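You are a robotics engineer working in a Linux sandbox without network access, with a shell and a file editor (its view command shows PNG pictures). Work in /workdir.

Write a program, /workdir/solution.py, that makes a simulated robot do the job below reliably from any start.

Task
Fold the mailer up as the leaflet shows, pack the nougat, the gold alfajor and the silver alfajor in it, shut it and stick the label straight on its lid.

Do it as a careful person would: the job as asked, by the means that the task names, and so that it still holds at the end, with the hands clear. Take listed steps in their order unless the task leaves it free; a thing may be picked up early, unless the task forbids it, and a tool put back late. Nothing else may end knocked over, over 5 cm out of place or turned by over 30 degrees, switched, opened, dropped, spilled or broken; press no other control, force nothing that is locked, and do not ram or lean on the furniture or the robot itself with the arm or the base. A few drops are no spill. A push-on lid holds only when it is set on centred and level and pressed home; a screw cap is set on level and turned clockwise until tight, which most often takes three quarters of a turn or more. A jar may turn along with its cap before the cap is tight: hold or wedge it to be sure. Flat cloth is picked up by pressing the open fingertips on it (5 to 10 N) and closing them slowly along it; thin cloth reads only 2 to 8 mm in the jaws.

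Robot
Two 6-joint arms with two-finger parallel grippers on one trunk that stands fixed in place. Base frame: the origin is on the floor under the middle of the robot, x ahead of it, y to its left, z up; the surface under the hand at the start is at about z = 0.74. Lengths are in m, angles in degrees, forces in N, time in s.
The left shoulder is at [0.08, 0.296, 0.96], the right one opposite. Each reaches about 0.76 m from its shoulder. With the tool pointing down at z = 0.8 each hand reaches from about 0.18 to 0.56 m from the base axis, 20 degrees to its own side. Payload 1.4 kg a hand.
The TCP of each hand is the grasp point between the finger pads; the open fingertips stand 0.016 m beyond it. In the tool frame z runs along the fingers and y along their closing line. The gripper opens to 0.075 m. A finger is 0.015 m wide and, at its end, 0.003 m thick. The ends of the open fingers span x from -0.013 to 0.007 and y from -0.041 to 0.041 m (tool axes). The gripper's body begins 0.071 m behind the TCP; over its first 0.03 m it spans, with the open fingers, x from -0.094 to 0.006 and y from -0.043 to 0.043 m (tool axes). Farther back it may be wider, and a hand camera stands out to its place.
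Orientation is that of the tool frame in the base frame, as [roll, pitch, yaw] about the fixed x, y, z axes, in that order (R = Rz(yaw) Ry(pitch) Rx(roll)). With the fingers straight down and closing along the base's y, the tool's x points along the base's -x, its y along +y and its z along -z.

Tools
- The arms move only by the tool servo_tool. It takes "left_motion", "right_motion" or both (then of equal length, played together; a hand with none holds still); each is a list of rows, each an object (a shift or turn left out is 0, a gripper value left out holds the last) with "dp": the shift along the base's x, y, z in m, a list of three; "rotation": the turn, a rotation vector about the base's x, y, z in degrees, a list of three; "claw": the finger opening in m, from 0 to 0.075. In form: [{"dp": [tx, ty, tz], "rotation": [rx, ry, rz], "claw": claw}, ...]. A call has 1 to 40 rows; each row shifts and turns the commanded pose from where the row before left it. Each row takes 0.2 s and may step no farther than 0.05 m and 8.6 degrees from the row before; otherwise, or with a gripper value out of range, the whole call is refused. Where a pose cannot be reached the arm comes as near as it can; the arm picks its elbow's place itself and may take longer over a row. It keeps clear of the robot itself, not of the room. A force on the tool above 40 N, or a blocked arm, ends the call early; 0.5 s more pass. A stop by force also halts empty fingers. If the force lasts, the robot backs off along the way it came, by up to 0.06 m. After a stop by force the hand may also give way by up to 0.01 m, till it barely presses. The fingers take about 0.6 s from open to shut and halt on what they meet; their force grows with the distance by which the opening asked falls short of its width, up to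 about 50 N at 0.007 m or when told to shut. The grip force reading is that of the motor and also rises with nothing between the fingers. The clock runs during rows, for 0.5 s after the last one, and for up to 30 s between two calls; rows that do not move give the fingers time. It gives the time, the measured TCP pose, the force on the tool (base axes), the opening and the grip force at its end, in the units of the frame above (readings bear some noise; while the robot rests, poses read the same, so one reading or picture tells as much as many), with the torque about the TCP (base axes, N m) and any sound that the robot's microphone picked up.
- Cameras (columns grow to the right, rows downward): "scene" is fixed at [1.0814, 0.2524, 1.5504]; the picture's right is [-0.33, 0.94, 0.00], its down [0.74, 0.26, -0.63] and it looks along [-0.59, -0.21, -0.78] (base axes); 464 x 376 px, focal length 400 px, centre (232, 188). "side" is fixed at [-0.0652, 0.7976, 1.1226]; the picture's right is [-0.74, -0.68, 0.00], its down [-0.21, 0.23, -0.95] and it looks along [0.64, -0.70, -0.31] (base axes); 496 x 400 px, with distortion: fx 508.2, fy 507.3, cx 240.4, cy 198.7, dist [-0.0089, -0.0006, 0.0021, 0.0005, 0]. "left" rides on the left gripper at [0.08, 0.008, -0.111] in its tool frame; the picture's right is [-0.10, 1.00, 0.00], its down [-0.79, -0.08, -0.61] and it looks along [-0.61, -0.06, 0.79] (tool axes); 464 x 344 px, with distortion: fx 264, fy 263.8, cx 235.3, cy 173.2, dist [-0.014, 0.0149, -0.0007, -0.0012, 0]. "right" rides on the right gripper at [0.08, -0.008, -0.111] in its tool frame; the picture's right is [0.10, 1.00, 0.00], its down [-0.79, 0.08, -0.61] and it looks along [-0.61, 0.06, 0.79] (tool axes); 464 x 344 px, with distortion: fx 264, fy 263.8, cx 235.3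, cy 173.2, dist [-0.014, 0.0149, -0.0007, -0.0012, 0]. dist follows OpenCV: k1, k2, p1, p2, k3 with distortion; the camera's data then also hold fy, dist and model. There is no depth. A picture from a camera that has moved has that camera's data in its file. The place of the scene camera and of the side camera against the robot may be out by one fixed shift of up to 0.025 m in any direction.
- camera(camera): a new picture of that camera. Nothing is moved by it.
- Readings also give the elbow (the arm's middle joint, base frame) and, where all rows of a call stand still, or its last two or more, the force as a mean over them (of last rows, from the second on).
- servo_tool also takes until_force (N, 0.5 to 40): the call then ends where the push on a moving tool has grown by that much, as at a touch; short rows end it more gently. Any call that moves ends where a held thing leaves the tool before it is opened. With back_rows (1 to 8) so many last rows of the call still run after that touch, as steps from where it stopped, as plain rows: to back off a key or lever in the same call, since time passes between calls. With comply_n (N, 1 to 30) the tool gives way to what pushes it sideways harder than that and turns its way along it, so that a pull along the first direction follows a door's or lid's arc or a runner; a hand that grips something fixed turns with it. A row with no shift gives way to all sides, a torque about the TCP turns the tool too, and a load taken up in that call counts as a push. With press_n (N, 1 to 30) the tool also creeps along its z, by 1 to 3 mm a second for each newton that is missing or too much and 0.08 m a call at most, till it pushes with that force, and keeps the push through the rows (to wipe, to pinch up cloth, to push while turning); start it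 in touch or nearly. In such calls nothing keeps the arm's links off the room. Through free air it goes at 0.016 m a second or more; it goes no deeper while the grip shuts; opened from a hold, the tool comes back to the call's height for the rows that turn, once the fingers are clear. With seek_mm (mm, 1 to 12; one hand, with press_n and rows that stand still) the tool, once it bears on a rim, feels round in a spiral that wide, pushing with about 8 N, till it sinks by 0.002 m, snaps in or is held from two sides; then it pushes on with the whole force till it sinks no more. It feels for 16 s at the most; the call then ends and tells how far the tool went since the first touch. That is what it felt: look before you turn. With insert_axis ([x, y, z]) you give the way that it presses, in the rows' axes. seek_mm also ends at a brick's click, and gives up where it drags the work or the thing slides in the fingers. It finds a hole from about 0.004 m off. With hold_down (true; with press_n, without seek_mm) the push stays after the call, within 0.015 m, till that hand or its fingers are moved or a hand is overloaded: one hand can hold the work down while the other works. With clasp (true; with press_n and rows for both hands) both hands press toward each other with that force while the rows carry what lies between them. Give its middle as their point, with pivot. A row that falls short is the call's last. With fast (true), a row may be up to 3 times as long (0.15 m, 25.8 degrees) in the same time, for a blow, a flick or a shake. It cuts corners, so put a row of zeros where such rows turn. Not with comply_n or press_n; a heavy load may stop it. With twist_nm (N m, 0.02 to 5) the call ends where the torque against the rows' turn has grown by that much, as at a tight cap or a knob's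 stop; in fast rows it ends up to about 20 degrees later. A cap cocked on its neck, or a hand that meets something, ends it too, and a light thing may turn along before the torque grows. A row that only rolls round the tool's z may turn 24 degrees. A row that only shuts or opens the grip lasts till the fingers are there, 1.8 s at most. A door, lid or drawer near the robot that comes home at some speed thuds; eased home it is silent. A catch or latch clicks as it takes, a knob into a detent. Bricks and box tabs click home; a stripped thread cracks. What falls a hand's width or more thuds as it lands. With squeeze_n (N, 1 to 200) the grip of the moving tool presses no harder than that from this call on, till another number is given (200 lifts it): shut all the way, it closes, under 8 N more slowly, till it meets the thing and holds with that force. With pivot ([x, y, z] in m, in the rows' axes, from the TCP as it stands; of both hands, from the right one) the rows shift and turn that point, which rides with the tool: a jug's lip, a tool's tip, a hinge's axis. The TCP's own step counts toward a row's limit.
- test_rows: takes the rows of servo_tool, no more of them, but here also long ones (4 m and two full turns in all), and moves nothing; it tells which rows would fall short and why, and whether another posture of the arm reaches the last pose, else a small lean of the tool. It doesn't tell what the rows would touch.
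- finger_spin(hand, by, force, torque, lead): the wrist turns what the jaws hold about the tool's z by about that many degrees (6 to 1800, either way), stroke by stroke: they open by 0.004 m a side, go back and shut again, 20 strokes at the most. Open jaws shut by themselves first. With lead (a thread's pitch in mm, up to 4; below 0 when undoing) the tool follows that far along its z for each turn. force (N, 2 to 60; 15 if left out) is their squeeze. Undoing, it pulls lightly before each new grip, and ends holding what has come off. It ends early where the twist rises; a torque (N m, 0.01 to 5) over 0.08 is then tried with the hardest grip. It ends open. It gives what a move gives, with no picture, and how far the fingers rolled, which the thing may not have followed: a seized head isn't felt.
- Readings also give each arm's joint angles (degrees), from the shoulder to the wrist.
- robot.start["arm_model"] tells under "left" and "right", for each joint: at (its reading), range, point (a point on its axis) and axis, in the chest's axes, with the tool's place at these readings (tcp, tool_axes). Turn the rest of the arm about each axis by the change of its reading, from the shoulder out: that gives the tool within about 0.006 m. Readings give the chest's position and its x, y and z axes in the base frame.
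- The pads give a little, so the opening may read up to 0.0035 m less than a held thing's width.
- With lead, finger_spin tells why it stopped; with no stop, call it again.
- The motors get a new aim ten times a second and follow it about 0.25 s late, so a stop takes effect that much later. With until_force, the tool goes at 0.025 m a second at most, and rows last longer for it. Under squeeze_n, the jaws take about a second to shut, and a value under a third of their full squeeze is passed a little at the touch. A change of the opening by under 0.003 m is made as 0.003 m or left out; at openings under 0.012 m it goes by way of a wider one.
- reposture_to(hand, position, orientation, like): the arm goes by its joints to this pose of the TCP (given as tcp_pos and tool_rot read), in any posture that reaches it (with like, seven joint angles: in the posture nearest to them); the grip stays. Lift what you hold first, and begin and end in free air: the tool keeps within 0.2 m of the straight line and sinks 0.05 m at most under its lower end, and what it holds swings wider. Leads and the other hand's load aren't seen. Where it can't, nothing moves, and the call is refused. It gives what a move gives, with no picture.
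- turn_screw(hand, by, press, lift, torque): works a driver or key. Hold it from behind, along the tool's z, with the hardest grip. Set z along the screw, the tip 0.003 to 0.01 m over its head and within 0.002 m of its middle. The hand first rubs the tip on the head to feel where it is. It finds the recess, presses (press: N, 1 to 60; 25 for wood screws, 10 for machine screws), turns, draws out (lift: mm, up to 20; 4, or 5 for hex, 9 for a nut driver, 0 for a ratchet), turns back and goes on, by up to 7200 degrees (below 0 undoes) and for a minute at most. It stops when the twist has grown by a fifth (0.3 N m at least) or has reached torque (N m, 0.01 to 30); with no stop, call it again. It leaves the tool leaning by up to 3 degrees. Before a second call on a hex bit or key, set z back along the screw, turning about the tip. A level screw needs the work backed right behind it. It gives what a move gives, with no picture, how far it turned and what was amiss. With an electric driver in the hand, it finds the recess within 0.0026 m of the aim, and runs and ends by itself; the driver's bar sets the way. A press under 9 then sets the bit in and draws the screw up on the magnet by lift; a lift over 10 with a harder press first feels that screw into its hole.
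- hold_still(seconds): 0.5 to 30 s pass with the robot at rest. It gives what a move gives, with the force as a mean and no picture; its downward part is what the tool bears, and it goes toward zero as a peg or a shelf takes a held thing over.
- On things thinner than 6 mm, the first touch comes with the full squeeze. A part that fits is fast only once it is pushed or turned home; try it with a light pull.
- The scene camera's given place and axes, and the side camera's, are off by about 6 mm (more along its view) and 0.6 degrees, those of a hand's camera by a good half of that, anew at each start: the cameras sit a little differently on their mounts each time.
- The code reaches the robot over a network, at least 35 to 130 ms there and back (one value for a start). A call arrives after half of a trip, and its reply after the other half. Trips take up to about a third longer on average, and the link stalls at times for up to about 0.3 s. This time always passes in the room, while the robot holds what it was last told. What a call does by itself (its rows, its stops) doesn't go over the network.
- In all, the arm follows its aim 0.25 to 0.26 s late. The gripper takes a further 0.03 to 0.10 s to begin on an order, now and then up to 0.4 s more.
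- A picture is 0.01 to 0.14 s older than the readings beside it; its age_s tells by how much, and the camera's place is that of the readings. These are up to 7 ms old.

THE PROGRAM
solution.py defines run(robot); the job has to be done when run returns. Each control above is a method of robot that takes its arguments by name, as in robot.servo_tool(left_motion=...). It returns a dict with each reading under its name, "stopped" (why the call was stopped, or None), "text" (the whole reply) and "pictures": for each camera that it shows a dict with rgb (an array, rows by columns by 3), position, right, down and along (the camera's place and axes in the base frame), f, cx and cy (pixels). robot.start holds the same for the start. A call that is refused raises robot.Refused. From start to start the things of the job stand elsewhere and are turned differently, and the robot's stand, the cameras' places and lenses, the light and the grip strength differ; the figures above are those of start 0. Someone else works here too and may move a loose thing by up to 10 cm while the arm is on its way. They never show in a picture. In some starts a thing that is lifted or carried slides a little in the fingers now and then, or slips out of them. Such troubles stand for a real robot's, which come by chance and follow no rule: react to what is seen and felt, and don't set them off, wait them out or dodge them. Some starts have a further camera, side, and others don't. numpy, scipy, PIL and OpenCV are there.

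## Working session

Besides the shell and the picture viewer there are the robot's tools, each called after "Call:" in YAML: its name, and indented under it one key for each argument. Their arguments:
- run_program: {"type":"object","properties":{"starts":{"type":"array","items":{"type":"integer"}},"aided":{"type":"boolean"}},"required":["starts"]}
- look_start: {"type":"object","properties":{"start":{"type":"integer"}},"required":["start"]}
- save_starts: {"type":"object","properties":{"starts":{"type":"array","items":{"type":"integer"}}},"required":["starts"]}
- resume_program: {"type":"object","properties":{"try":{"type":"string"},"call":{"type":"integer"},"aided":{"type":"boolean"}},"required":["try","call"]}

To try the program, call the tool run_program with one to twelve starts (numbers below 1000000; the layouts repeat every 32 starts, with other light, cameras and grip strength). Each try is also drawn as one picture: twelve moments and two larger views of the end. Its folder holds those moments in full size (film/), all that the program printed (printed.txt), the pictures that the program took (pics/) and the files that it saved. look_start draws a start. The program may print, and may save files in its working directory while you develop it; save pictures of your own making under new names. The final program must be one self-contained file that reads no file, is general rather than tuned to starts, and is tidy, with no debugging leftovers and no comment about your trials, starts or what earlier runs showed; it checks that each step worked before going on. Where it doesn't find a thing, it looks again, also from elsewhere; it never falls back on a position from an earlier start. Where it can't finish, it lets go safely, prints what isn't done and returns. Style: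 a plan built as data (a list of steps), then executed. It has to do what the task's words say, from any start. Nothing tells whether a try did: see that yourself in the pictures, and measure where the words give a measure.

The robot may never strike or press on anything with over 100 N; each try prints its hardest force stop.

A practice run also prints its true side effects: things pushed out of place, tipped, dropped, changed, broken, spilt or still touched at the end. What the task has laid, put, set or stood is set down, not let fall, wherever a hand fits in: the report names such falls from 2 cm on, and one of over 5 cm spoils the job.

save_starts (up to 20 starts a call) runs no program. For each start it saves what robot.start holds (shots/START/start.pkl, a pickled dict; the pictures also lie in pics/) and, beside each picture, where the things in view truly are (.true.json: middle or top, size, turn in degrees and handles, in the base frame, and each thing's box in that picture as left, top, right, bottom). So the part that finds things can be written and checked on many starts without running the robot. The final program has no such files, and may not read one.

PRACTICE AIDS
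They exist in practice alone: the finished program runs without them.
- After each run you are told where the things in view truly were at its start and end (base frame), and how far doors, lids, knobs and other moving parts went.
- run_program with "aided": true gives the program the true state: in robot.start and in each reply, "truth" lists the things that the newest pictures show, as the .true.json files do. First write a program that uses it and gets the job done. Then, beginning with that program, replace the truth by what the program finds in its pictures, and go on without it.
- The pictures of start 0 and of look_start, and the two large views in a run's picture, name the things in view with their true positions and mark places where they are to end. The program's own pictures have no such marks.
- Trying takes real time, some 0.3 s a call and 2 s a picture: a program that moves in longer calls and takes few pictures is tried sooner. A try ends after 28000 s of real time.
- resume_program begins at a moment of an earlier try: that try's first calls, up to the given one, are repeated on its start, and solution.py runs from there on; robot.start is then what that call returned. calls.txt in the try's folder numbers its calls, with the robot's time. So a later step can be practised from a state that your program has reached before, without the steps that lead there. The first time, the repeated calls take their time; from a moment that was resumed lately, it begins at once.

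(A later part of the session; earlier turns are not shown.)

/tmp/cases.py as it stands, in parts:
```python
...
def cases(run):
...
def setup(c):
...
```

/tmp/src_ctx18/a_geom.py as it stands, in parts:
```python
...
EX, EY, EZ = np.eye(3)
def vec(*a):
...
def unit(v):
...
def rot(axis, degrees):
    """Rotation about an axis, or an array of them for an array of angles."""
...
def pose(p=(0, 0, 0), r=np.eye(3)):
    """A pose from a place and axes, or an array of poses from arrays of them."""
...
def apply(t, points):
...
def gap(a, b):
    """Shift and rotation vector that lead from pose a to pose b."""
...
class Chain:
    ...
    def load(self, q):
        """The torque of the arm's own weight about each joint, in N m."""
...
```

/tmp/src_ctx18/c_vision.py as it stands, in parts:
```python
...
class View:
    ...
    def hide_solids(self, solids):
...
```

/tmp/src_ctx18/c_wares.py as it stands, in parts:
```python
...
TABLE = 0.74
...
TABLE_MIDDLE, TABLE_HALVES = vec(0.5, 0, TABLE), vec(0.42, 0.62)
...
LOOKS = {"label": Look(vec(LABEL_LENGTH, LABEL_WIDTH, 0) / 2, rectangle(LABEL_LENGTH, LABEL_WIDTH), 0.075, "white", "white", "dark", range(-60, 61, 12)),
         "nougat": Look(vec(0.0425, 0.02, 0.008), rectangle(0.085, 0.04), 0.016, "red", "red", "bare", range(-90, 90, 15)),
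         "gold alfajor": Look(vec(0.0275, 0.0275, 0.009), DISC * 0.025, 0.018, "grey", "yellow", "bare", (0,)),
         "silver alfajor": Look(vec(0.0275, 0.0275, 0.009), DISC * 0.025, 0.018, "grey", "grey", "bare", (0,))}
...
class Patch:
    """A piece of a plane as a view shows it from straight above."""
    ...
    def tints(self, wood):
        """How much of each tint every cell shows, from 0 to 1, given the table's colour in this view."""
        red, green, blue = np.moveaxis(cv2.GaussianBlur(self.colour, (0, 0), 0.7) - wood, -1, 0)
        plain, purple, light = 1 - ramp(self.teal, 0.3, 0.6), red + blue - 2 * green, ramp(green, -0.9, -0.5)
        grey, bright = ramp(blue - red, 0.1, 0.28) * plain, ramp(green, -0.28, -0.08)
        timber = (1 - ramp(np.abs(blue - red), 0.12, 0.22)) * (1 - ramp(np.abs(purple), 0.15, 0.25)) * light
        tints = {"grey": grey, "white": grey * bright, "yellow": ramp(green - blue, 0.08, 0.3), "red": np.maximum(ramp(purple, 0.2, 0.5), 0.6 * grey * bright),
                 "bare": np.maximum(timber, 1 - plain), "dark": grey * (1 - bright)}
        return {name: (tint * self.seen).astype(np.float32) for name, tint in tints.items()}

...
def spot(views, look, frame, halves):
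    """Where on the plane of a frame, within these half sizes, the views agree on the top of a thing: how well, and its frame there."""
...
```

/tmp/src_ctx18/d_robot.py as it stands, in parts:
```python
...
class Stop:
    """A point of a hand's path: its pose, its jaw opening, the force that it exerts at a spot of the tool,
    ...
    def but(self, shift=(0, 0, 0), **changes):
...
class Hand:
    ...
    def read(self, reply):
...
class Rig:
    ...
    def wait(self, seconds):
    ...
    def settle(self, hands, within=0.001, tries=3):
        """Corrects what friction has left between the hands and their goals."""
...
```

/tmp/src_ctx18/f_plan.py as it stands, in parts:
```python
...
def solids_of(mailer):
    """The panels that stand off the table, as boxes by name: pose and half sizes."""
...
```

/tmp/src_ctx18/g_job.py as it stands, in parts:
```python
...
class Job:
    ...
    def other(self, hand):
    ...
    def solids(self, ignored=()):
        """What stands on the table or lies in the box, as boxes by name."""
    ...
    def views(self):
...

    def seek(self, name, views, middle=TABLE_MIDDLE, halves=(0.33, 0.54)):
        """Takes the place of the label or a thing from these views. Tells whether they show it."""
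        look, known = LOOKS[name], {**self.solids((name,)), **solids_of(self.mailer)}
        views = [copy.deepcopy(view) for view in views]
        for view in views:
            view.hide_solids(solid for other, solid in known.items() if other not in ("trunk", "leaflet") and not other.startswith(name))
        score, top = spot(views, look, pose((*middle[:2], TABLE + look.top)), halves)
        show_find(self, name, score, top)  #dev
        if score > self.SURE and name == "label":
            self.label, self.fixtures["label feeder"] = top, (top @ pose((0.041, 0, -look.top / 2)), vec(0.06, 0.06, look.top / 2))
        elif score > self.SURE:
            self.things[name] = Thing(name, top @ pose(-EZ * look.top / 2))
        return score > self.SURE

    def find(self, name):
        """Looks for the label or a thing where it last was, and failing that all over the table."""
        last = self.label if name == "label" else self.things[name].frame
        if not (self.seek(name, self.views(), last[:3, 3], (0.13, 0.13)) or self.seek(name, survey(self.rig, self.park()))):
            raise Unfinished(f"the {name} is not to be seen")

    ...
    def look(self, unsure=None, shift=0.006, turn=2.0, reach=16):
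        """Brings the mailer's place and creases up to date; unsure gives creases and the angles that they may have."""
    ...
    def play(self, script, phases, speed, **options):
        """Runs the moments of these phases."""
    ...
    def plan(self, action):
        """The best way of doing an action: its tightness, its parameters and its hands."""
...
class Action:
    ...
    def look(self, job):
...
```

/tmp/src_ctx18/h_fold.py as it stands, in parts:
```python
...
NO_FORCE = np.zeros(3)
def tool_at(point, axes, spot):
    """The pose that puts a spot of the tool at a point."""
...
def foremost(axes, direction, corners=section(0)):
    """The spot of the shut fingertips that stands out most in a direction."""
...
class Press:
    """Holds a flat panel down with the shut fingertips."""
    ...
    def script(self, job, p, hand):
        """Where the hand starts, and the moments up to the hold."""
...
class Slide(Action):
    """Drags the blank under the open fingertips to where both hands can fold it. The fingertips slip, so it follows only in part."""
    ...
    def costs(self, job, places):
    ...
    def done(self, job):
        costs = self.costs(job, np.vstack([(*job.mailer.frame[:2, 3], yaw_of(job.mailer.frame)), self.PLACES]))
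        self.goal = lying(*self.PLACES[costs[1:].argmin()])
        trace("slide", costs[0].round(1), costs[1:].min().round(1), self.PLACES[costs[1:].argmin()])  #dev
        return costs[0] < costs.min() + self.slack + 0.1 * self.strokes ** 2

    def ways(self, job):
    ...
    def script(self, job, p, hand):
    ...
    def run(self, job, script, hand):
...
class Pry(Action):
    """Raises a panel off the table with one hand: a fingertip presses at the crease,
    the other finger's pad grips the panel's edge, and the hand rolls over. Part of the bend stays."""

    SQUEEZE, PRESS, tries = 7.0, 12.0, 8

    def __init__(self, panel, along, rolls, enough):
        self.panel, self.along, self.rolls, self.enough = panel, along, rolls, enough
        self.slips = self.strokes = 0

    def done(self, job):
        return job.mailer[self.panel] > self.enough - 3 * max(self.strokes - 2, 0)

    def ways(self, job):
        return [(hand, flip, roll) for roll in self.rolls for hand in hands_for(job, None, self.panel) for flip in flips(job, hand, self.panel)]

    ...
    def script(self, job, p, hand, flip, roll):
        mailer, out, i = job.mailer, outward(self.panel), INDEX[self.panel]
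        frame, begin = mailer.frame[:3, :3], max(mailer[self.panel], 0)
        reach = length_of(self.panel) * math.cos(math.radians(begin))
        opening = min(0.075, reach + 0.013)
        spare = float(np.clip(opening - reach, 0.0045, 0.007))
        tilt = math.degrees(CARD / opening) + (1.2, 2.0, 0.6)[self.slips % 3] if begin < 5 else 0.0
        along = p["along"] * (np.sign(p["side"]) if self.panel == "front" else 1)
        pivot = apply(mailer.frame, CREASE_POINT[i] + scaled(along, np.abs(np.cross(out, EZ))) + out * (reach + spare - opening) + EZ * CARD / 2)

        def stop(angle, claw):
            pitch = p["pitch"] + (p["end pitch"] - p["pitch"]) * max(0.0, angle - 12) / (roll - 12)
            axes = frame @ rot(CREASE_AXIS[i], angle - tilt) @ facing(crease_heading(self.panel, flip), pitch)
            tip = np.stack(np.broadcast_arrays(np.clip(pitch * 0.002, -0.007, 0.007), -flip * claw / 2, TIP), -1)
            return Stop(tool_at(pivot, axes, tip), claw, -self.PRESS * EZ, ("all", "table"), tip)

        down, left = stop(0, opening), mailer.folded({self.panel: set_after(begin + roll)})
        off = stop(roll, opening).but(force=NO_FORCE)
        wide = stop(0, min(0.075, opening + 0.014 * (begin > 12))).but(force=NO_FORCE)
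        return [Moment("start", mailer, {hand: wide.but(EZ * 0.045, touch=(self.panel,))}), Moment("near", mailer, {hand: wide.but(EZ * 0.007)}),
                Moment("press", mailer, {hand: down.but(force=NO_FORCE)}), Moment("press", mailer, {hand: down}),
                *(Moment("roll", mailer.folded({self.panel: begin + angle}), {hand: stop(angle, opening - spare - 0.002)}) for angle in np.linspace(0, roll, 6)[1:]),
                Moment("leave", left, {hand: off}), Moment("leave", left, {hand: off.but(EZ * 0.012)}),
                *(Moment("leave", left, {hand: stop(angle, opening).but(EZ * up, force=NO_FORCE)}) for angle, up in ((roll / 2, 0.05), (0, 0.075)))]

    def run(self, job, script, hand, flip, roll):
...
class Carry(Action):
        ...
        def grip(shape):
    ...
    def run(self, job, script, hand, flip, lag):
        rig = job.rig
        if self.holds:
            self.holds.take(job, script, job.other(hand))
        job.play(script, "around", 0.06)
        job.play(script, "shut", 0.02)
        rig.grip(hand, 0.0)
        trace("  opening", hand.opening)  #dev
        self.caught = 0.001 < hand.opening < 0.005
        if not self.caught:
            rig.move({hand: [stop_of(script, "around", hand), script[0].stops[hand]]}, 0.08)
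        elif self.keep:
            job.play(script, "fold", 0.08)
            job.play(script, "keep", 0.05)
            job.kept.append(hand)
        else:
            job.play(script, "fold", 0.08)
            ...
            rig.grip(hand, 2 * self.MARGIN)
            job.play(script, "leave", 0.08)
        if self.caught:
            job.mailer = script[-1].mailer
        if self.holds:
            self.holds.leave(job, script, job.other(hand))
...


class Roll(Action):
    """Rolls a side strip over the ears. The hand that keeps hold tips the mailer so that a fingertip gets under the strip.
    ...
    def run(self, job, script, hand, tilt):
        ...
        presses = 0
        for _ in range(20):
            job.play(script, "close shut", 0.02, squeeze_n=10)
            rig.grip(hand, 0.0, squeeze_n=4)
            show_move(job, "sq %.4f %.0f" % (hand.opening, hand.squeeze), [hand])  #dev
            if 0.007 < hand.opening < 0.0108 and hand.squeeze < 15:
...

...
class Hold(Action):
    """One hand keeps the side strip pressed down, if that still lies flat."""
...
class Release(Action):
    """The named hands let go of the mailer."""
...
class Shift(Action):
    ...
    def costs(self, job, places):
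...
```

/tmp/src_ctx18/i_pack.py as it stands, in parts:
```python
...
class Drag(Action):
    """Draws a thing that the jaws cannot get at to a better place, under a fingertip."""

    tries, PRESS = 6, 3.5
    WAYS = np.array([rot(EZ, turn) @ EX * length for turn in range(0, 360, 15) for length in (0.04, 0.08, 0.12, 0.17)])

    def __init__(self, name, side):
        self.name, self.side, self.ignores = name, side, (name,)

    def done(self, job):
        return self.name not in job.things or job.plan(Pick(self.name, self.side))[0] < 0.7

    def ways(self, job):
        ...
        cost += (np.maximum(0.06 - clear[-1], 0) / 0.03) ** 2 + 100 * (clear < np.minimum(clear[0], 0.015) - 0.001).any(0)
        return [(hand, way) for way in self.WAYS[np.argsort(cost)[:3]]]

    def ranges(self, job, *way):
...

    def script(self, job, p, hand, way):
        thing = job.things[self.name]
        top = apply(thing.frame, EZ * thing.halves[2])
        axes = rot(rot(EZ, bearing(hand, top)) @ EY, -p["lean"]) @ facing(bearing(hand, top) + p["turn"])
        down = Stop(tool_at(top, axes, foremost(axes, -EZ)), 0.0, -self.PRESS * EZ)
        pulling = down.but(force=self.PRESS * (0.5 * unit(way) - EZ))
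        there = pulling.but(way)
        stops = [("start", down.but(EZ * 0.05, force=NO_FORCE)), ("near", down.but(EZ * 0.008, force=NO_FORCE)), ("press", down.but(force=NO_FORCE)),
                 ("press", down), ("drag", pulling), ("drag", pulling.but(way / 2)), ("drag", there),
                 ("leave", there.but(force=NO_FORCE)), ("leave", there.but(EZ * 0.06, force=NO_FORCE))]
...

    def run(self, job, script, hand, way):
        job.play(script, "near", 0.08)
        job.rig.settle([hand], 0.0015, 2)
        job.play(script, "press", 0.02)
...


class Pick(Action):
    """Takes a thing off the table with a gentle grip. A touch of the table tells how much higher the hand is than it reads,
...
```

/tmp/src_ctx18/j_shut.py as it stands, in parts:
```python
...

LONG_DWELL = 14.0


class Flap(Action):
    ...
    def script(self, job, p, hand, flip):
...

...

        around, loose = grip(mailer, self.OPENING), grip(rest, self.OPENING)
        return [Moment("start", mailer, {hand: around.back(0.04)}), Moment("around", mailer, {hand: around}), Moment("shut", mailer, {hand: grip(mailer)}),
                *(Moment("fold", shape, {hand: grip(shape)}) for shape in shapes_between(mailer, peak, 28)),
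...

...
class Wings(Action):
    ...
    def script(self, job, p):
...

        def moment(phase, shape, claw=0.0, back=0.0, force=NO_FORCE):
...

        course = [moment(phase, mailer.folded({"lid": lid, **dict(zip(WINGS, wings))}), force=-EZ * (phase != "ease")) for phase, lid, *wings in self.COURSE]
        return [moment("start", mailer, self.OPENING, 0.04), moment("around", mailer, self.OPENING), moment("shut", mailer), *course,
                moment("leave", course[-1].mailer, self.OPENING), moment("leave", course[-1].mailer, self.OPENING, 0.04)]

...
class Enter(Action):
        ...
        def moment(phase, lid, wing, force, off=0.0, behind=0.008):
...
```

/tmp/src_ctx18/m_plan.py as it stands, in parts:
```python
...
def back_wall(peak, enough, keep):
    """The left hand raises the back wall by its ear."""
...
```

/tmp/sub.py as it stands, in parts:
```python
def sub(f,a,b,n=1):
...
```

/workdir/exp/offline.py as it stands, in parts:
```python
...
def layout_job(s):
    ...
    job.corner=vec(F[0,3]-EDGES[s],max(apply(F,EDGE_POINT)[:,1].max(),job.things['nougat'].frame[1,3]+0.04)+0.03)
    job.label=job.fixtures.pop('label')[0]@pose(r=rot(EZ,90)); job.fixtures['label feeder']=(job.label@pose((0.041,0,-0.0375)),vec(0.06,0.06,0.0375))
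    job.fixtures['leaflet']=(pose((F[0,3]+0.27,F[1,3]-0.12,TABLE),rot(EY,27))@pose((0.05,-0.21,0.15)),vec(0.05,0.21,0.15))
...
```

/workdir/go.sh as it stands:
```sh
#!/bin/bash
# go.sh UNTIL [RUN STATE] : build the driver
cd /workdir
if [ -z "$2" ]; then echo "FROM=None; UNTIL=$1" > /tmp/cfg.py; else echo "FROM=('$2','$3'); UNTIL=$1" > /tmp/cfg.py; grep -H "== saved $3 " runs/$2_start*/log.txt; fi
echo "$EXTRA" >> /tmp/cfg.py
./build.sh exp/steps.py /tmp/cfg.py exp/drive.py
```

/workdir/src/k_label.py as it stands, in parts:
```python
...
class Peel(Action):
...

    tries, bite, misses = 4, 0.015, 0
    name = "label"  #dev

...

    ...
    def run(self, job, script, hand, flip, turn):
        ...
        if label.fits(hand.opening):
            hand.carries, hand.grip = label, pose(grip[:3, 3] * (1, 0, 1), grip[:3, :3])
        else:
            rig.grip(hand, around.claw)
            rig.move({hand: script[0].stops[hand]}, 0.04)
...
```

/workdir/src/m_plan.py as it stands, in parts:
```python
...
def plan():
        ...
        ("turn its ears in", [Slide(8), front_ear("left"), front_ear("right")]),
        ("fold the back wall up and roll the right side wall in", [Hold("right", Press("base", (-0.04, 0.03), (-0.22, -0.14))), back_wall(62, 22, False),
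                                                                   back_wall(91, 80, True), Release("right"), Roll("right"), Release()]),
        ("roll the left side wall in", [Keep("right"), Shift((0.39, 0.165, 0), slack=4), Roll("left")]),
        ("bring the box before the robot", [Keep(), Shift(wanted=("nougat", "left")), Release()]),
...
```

View /workdir/v/a.png

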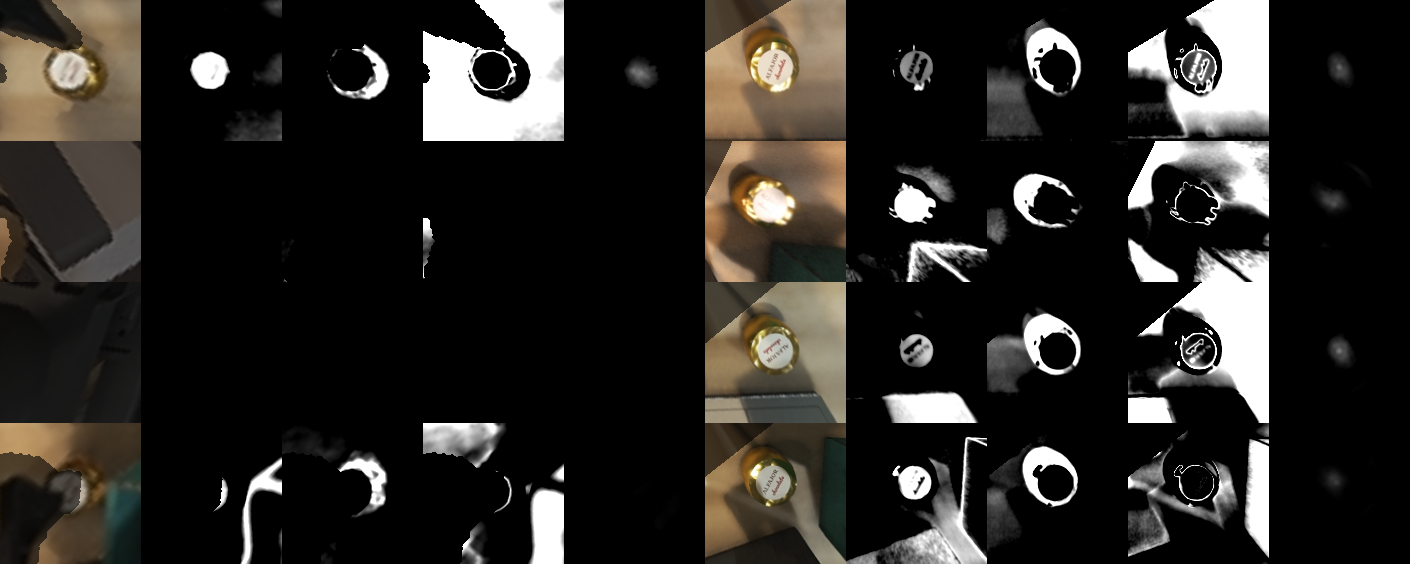

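```bash
cd /workdir; cat > /tmp/r3.py <<'E'
__name__='x'
exec(open('/tmp/cases.py').read())
cv2.setNumThreads(1)
C=pickle.load(open('/tmp/cases.pkl','rb'))
part=int(sys.argv[1]); C=C[part::2]
wood0=wood_colour; tints0=Patch.tints
def local_wood(view,frame):
    patch = Patch(view, pose((*frame[:2,3],TABLE)), (0.1, 0.1), 0.004)
    colours = patch.colour[patch.seen & (patch.teal < 0.2)]
    if len(colours) < 50: return wood0(view)
    colours = colours[colours[:, 1] >= np.percentile(colours[:, 1], 85) - 0.5]
    return np.median(colours[colours[:, 2] - colours[:, 0] <= np.percentile(colours[:, 2] - colours[:, 0], 65)], 0)
res=[]
for c in C:
    job,V=setup(c); name=c['name']; look=LOOKS[name]
    known={**job.solids((name,)), **solids_of(job.mailer)}
    for view in V: view.hide_solids(solid for other, solid in known.items() if other not in ("trunk", "leaflet") and not other.startswith(name))
    fr=pose((*c['xy'],TABLE+look.top)); r={}
    for var in 'abcd':
        def tints(self,wood):
            t=tints0(self,wood)
            if var in 'bd': t['bare']=t['bare']*0+1
            return t
        Patch.tints=tints
        wood_colour=(lambda v: local_wood(v,fr)) if var in 'cd' else wood0
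        s,top=spot(V,look,fr@pose((0.004,-0.006,0)),(0.13,0.13))
        r[var]=(s,np.linalg.norm(top[:2,3]-c['xy'])*1000)
        if var in 'ad':
            W=[copy.deepcopy(v) for v in V]
            for v in W: v.hide_solids([(pose((*c['xy'],TABLE+0.009),rot(EZ,c['yaw'])),look.halves+(0.004,0.004,0.002))])
            r['f'+var]=(spot(W,look,fr,(0.13,0.13))[0],0)
    res.append((c,r))
pickle.dump(res,open('/tmp/res%d.pkl'%part,'wb'))
E
(timeout 500 python3 /tmp/r3.py 0 & timeout 500 python3 /tmp/r3.py 1; wait); cat > /tmp/r4.py <<'E'
import pickle,numpy as np
R=pickle.load(open('/tmp/res0.pkl','rb'))+pickle.load(open('/tmp/res1.pkl','rb'))
for n in ('nougat','gold alfajor','silver alfajor'):
    for v in R[0][1]:
        a=np.array([r[v] for c,r in R if c['name']==n]); print(n,v,len(a),'score',np.percentile(a[:,0],[0,10,50,90,100]).round(2),'err',np.percentile(a[:,1],[50,90,100]).round())
for c,r in R:
    if min(r[v][0] for v in 'abcd')<0.36 or max(r[v][1] for v in 'abcd')>13: print(c['run'],c['act'],c['name'][:4],' '.join('%s %.2f/%.0f'%(v,*r[v]) for v in r))
E
python3 /tmp/r4.py
```

```text
Traceback (most recent call last):
  File "/tmp/r4.py", line 2, in <module>
    R=pickle.load(open('/tmp/res0.pkl','rb'))+pickle.load(open('/tmp/res1.pkl','rb'))
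                                                          ~~~~^^^^^^^^^^^^^^^^^^^^^^
FileNotFoundError: [Errno 2] No such file or directory: '/tmp/res1.pkl'
```

```bash
cd /workdir; sed -i "s#+pickle.load(open('/tmp/res1.pkl','rb'))##" /tmp/r4.py; python3 /tmp/r4.py; ls -la /tmp/res*
```

```text
nougat a 17 score [0.32 0.4  0.55 0.62 0.67] err [ 4. 17. 26.]
nougat fa 17 score [0.   0.06 0.13 0.16 0.2 ] err [0. 0. 0.]
nougat b 17 score [0.34 0.45 0.55 0.62 0.67] err [ 4. 12. 19.]
nougat c 17 score [0.33 0.46 0.55 0.62 0.66] err [ 4. 12. 19.]
nougat d 17 score [0.33 0.46 0.55 0.62 0.66] err [ 4. 12. 19.]
nougat fd 17 score [0.   0.03 0.08 0.15 0.24] err [0. 0. 0.]
gold alfajor a 15 score [0.2  0.25 0.57 0.64 0.65] err [ 5. 12. 16.]
gold alfajor fa 15 score [0.   0.   0.   0.01 0.05] err [0. 0. 0.]
gold alfajor b 15 score [0.4  0.44 0.57 0.64 0.65] err [ 5. 11. 16.]
gold alfajor c 15 score [0.12 0.24 0.57 0.65 0.66] err [ 5. 15. 17.]
gold alfajor d 15 score [0.4  0.48 0.57 0.65 0.66] err [ 5. 12. 17.]
gold alfajor fd 15 score [0.   0.   0.   0.03 0.05] err [0. 0. 0.]
silver alfajor a 12 score [0.42 0.44 0.49 0.55 0.62] err [ 7. 13. 14.]
silver alfajor fa 12 score [0.05 0.07 0.14 0.18 0.2 ] err [0. 0. 0.]
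silver alfajor b 12 score [0.42 0.44 0.49 0.57 0.62] err [ 7. 13. 14.]
silver alfajor c 12 score [0.44 0.47 0.51 0.57 0.63] err [ 7. 13. 14.]
silver alfajor d 12 score [0.44 0.47 0.51 0.58 0.63] err [ 7. 13. 14.]
silver alfajor fd 12 score [0.04 0.1  0.16 0.26 0.27] err [0. 0. 0.]
075_start197 Pick silv a 0.62/14 fa 0.10/0 b 0.62/14 c 0.63/14 d 0.63/14 fd 0.10/0
075_start197 Pick silv a 0.51/13 fa 0.16/0 b 0.51/13 c 0.49/13 d 0.49/13 fd 0.04/0
075_start202 Drag noug a 0.46/15 fa 0.15/0 b 0.46/15 c 0.47/15 d 0.47/15 fd 0.10/0
076_start198 Drag noug a 0.34/19 fa 0.06/0 b 0.34/19 c 0.33/19 d 0.33/19 fd 0.07/0
076_start198 Pick gold a 0.31/16 fa 0.00/0 b 0.40/16 c 0.40/17 d 0.40/17 fd 0.00/0
076_start205 Pick gold a 0.20/12 fa 0.01/0 b 0.54/11 c 0.12/11 d 0.50/12 fd 0.01/0
076_start205 Pick gold a 0.20/12 fa 0.01/0 b 0.51/11 c 0.13/17 d 0.46/12 fd 0.00/0
076_start222 Drag noug a 0.32/26 fa 0.06/0 b 0.51/4 c 0.56/4 d 0.56/4 fd 0.16/0
-rw-r--r-- 1 agent agent 14820 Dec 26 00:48 /tmp/res0.pkl
```

```bash
cd /workdir; cat exp/steps.py; cat /tmp/dryall.py; cat > /tmp/ed.py <<'E'
exec(open('/tmp/sub.py').read())
# close looks
sub('c_wares.py','''"bare": np.maximum(timber, 1 - plain), "dark": grey * (1 - bright)}''','''"bare": np.maximum(timber, 1 - plain), "dark": grey * (1 - bright), "any": 1.0}''')
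sub('g_job.py','''    def seek(self, name, views, middle=TABLE_MIDDLE, halves=(0.33, 0.54)):
        """Takes the place of the label or a thing from these views. Tells whether they show it."""
        look, known = LOOKS[name], {**self.solids((name,)), **solids_of(self.mailer)}
''','''    def seek(self, name, views, near=None):
        """Takes the place of the label or a thing from these views. Tells whether they show it.
        Near a known place a thing may lie on any ground, since shade and glare change the table's colour from close by."""
        look, known = LOOKS[name], {**self.solids((name,)), **solids_of(self.mailer)}
        middle, halves = (TABLE_MIDDLE, (0.33, 0.54)) if near is None else (near, (0.13, 0.13))
        if near is not None and name != "label":
            look = look._replace(ground="any")
''')
sub('g_job.py','''self.seek(name, self.views(), last[:3, 3], (0.13, 0.13))''','''self.seek(name, self.views(), last[:3, 3])''')
sub('g_job.py','''            self.label, self.fixtures["label feeder"] = top, (top @ pose((0.041, 0, -look.top / 2)), vec(0.06, 0.06, look.top / 2))
''','''            self.label, self.fixtures["label"] = top, (top, look.halves + 0.002)
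            self.fixtures["label feeder"] = (top @ pose((0.041, 0, -look.top / 2)), vec(0.06, 0.06, look.top / 2))
''')
sub('k_label.py','''    tries, bite, misses = 4, 0.015, 0
''','''    tries, ignores, bite, misses = 4, ("label",), 0.015, 0
''')
sub('k_label.py','''            hand.carries, hand.grip = label, pose(grip[:3, 3] * (1, 0, 1), grip[:3, :3])
''','''            hand.carries, hand.grip = label, pose(grip[:3, 3] * (1, 0, 1), grip[:3, :3])
            job.fixtures.pop("label", None)
''')
# pry
sub('h_fold.py','''    SQUEEZE, PRESS, tries = 7.0, 12.0, 8
''','''    SQUEEZE, PRESS, tries = 7.0, 12.0, 8
    # How much farther the gripping finger is tilted down to the table, from slip to slip.
    TILTS = (1.2, 2.0, 0.3, -0.7, 2.8, -1.6)
''')
sub('h_fold.py','''(1.2, 2.0, 0.6)[self.slips % 3]''','''self.TILTS[self.slips % len(self.TILTS)]''')
# slide
sub('h_fold.py','''        return costs[0] < costs.min() + self.slack + 0.1 * self.strokes ** 2
''','''        return costs[0] < costs.min() + self.slack + 0.1 * self.strokes ** 2 or job.mailer["back"] > 15
''')
sub('m_plan.py','''        ("fold the back wall up and roll the right side wall in", [Hold("right", Press("base", (-0.04, 0.03), (-0.22, -0.14))), back_wall(62, 22, False),
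                                                                   back_wall(91, 80, True), Release("right"), Roll("right"), Release()]),
''','''        ("fold the back wall up and roll the right side wall in", [Slide(3), Hold("right", Press("base", (-0.04, 0.03), (-0.22, -0.14))), back_wall(62, 22, False),
                                                                   back_wall(91, 80, True), Release("right"), Roll("right"), Release()]),
''')
# roll
sub('h_fold.py','''        for _ in range(20):
            job.play(script, "close shut", 0.02, squeeze_n=10)
            rig.grip(hand, 0.0, squeeze_n=4)
''','''        for squeeze in (10, 10, 8, 10, 12) * 9:
            job.play(script, "close shut", 0.02, squeeze_n=squeeze)
            rig.grip(hand, 0.0, squeeze_n=4)
            if rig.clicks > clicks and hand.squeeze >= 15:
                rig.grip(hand, 0.016)
                rig.grip(hand, 0.0, squeeze_n=4)
                presses += 1
''')
# wings, flap
sub('j_shut.py','''        around, loose = grip(mailer, self.OPENING), grip(rest, self.OPENING)
''','''        around, loose = grip(mailer, WIDE), grip(rest, self.OPENING)
''')
sub('j_shut.py','''LONG_DWELL = 14.0
''','''LONG_DWELL = 14.0
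WIDE = 0.04
''')
sub('j_shut.py','''moment("start", mailer, self.OPENING, 0.04), moment("around", mailer, self.OPENING)''','''moment("start", mailer, WIDE, 0.04), moment("around", mailer, WIDE)''')
sub('j_shut.py','''        job.play(script, "around", 0.06)
        job.play(script, "shut", 0.02)
        rig.wait(0.6)
''','''        job.play(script, "around", 0.06)
        rig.settle(hands, 0.002, 2)
        job.play(script, "shut", 0.02)
        rig.wait(0.6)
''')
# drag
sub('i_pack.py','''    """Draws a thing that the jaws cannot get at to a better place, under a fingertip."""
''','''    """Draws a thing that the jaws cannot get at to a better place, with a fingertip on its top or hooked behind it.
    After a miss it tries the other way and a little deeper."""
''')
sub('i_pack.py','''        self.name, self.side, self.ignores = name, side, (name,)

    def done(self, job):
        return self.name not in job.things or job.plan(Pick(self.name, self.side))[0] < 0.7
''','''        self.name, self.side, self.ignores, self.misses = name, side, (name,), 0

    def done(self, job):
        handy = self.name not in job.things or job.plan(Pick(self.name, self.side))[0] < min(0.7 + 0.2 * self.misses, 1.25)
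        self.misses *= not handy
        return handy
''')
sub('i_pack.py','''        return [(hand, way) for way in self.WAYS[np.argsort(cost)[:3]]]
''','''        hooked = (np.linalg.norm((thing.frame[:3, 3] - hand.chain.points[0])[:2]) > self.FAR) != self.misses % 2
        return [(hand, way, hook) for hook in (hooked, not hooked) for way in self.WAYS[np.argsort(cost)[:3]]]
''')
sub('i_pack.py','''    tries, PRESS = 6, 3.5
''','''    tries, PRESS, FAR = 6, 3.5, 0.66
''')
sub('i_pack.py','''    def script(self, job, p, hand, way):
        thing = job.things[self.name]
        top = apply(thing.frame, EZ * thing.halves[2])
''','''    def script(self, job, p, hand, way, hook):
        thing = job.things[self.name]
        rim = thing.halves[0] if thing.round else 1 / np.max(np.abs(unit(way) @ thing.frame[:3, :2]) / thing.halves[:2])
        top = apply(thing.frame, EZ * thing.halves[2]) - (unit(way) * (rim + 0.009) + EZ * 0.006 if hook else EZ * 0.0025 * min(self.misses, 3))
''')
sub('i_pack.py','''        down = Stop(tool_at(top, axes, foremost(axes, -EZ)), 0.0, -self.PRESS * EZ)
''','''        down = Stop(tool_at(top, axes, foremost(axes, -EZ)), 0.0, -self.PRESS * EZ, ("table",))
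''')
sub('i_pack.py','''        stops = [("start", down.but(EZ * 0.05, force=NO_FORCE)), ("near", down.but(EZ * 0.008, force=NO_FORCE)), ("press", down.but(force=NO_FORCE)),
''','''        stops = [("start", down.but(EZ * 0.055, force=NO_FORCE)), ("near", down.but(EZ * 0.015, force=NO_FORCE)), ("press", down.but(force=NO_FORCE)),
''')
sub('i_pack.py','''    def run(self, job, script, hand, way):
        job.play(script, "near", 0.08)
''','''    def run(self, job, script, hand, way, hook):
        before = job.things[self.name].frame
        job.play(script, "near", 0.08)
''')
sub('i_pack.py','''        job.play(script, "leave", 0.08)
        job.find(self.name)
''','''        job.play(script, "leave", 0.08)
        job.find(self.name)
        self.misses += gap(before, job.things[self.name].frame)[:3] @ unit(way) < 0.35 * np.linalg.norm(way)
''')
sub('../exp/offline.py','''job.fixtures['label feeder']=(job.label@''','''job.fixtures['label']=(job.label,LOOKS['label'].halves+0.002); job.fixtures['label feeder']=(job.label@''')
E
cat /tmp/sub.py; python3 /tmp/ed.py
```

```text
def all_steps(): return [step for _,steps in plan() for step in steps]
exec(open('/workdir/exp/offline.py').read().split("if __name__")[0])
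import sys
QUIET=True
trace=lambda *a: None
def put_hands(job,sc):
    for m in sc:
        if m.phase=='later': continue
        job.mailer=m.mailer
        for h,st in m.stops.items(): h.motor=h.solve(st.tool)[0]-h.offset; h.goal=st.tool; h.claw=float(st.claw); h.load=st.load(); h.touch=st.touch
def shift(job,a):
    M=a.goal@inv(job.mailer.frame); job.mailer=Mailer(a.goal,job.mailer.angles)
    for h in job.kept: h.goal=M@h.goal; h.motor=h.solve(h.goal)[0]-h.offset
    return '%s(%.2f %.2f %.0f)'%(type(a).__name__,*a.goal[:2,3],yaw_of(a.goal))
def dry_step(job,a,skip=False):
    nm=type(a).__name__
    if isinstance(a,(Calibrate,Survey,Smooth,Stick,Inspect)): return
    if isinstance(a,Release): job.kept=[h for h in job.kept if h.name not in a.names]; return
    if isinstance(a,(Slide,Shift)): return None if a.done(job) else shift(job,a)
    if isinstance(a,Move):
        if a.done(job): return
        r=dry_step(job,Keep()); r+=' Move'+shift(job,a.shift); job.kept=[]; return r
    if isinstance(a,Drag):
        out=[]
        while not a.done(job) and len(out)<5:
            w,p,way=job.plan(a); job.things[a.name].frame=pose(way[1])@job.things[a.name].frame; out.append('%.2f%s'%(w,way[1][:2].round(2)))
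        return 'Drag '+','.join(out) if out else None
    if a.done(job): return
    if skip and isinstance(a,(Pry,Carry)) and not getattr(a,'keep',0):
        job.mailer=job.mailer.folded({a.panel:a.enough+4}) if isinstance(a,Pry) else a.rest(job.mailer); return
    worst,p,way=job.plan(a); sc=a.script(job,p,*way)
    if worst>VERB:
        globals()['trace']=print; print('>>',nm,getattr(a,'panel',''),[getattr(w,'name',w) for w in way],{k:round(v,3) for k,v in p.items()}); judge.verbose=worst-0.1; judge(sc,job.solids(a.ignores),job.kept); judge.verbose=False; globals()['trace']=lambda *a: None
    if isinstance(a,Pick):
        h=way[0]; h.grip=inv(stop_of(sc,'around',h).tool)@job.things[a.name].frame; h.carries=job.things.pop(a.name)
    if isinstance(a,Put):
        h=way[0]; job.packed[a.name]=Thing(a.name,job.rest(h.carries,a.place)); h.carries=None
    put_hands(job,sc)
    if isinstance(a,Pry): job.mailer=job.mailer.folded({a.panel:a.enough+4})
    if isinstance(a,Enter): job.mailer=job.mailer.folded({'lid':30,**dict.fromkeys(WINGS,88)})
    if getattr(a,'keep',0) or isinstance(a,(Keep,Hold)): job.kept.append(way[0])
    return '%s%s %.2f%s'%(nm[:5],way[0].name[0] if way else '',worst,'!' if worst>1 else '')
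VERB=1.05
if __name__=='__main__':
  skip=sys.argv[1]=='skip'
  for s in map(int,sys.argv[2:]):
    job=layout_job(s); out=[dry_step(job,a,skip) for a in all_steps()]
    print('L',s,' '.join(o for o in out if o),flush=True)
def sub(f,a,b,n=1):
    f='/workdir/src/'+f if '/' not in f else f
    s=open(f).read(); assert s.count(a)>=1,(f,a); assert n==0 or s.count(a)==n,(f,a,s.count(a)); open(f,'w').write(s.replace(a,b))Traceback (most recent call last):
  File "/tmp/ed.py", line 121, in <module>
    sub('../exp/offline.py','''job.fixtures['label feeder']=(job.label@''','''job.fixtures['label']=(job.label,LOOKS['label'].halves+0.002); job.fixtures['label feeder']=(job.label@''')
    ~~~^^^^^^^^^^^^^^^^^^^^^^^^^^^^^^^^^^^^^^^^^^^^^^^^^^^^^^^^^^^^^^^^^^^^^^^^^^^^^^^^^^^^^^^^^^^^^^^^^^^^^^^^^^^^^^^^^^^^^^^^^^^^^^^^^^^^^^^^^^^^^^^^^^^^^^^^^^^^^^^^^^^^^^^^^^^^^^^^^^
  File "<string>", line 3, in sub
FileNotFoundError: [Errno 2] No such file or directory: '../exp/offline.py'
```

```bash
cd /workdir; python3 - <<'E'
exec(open('/tmp/sub.py').read())
sub('/workdir/exp/offline.py','''job.fixtures['label feeder']=(job.label@''','''job.fixtures['label']=(job.label,LOOKS['label'].halves+0.002); job.fixtures['label feeder']=(job.label@''')
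E
EXTRA='
def plan():
    L=start_number()%32
    n,s=("gold alfajor","right") if L in (11,19) else ("silver alfajor","right") if L==2 else ("nougat","left")
    return [("a",[Calibrate(),Survey()]),("b",[Slide(),Calibrate()]),("c",[Drag(n,s),Pick(n,s)])]
' ./go.sh 6; (timeout 280 python3 /tmp/dryall.py skip 23 3 11 > /tmp/d1.txt 2>&1 &)
```

```text
(no output)
```

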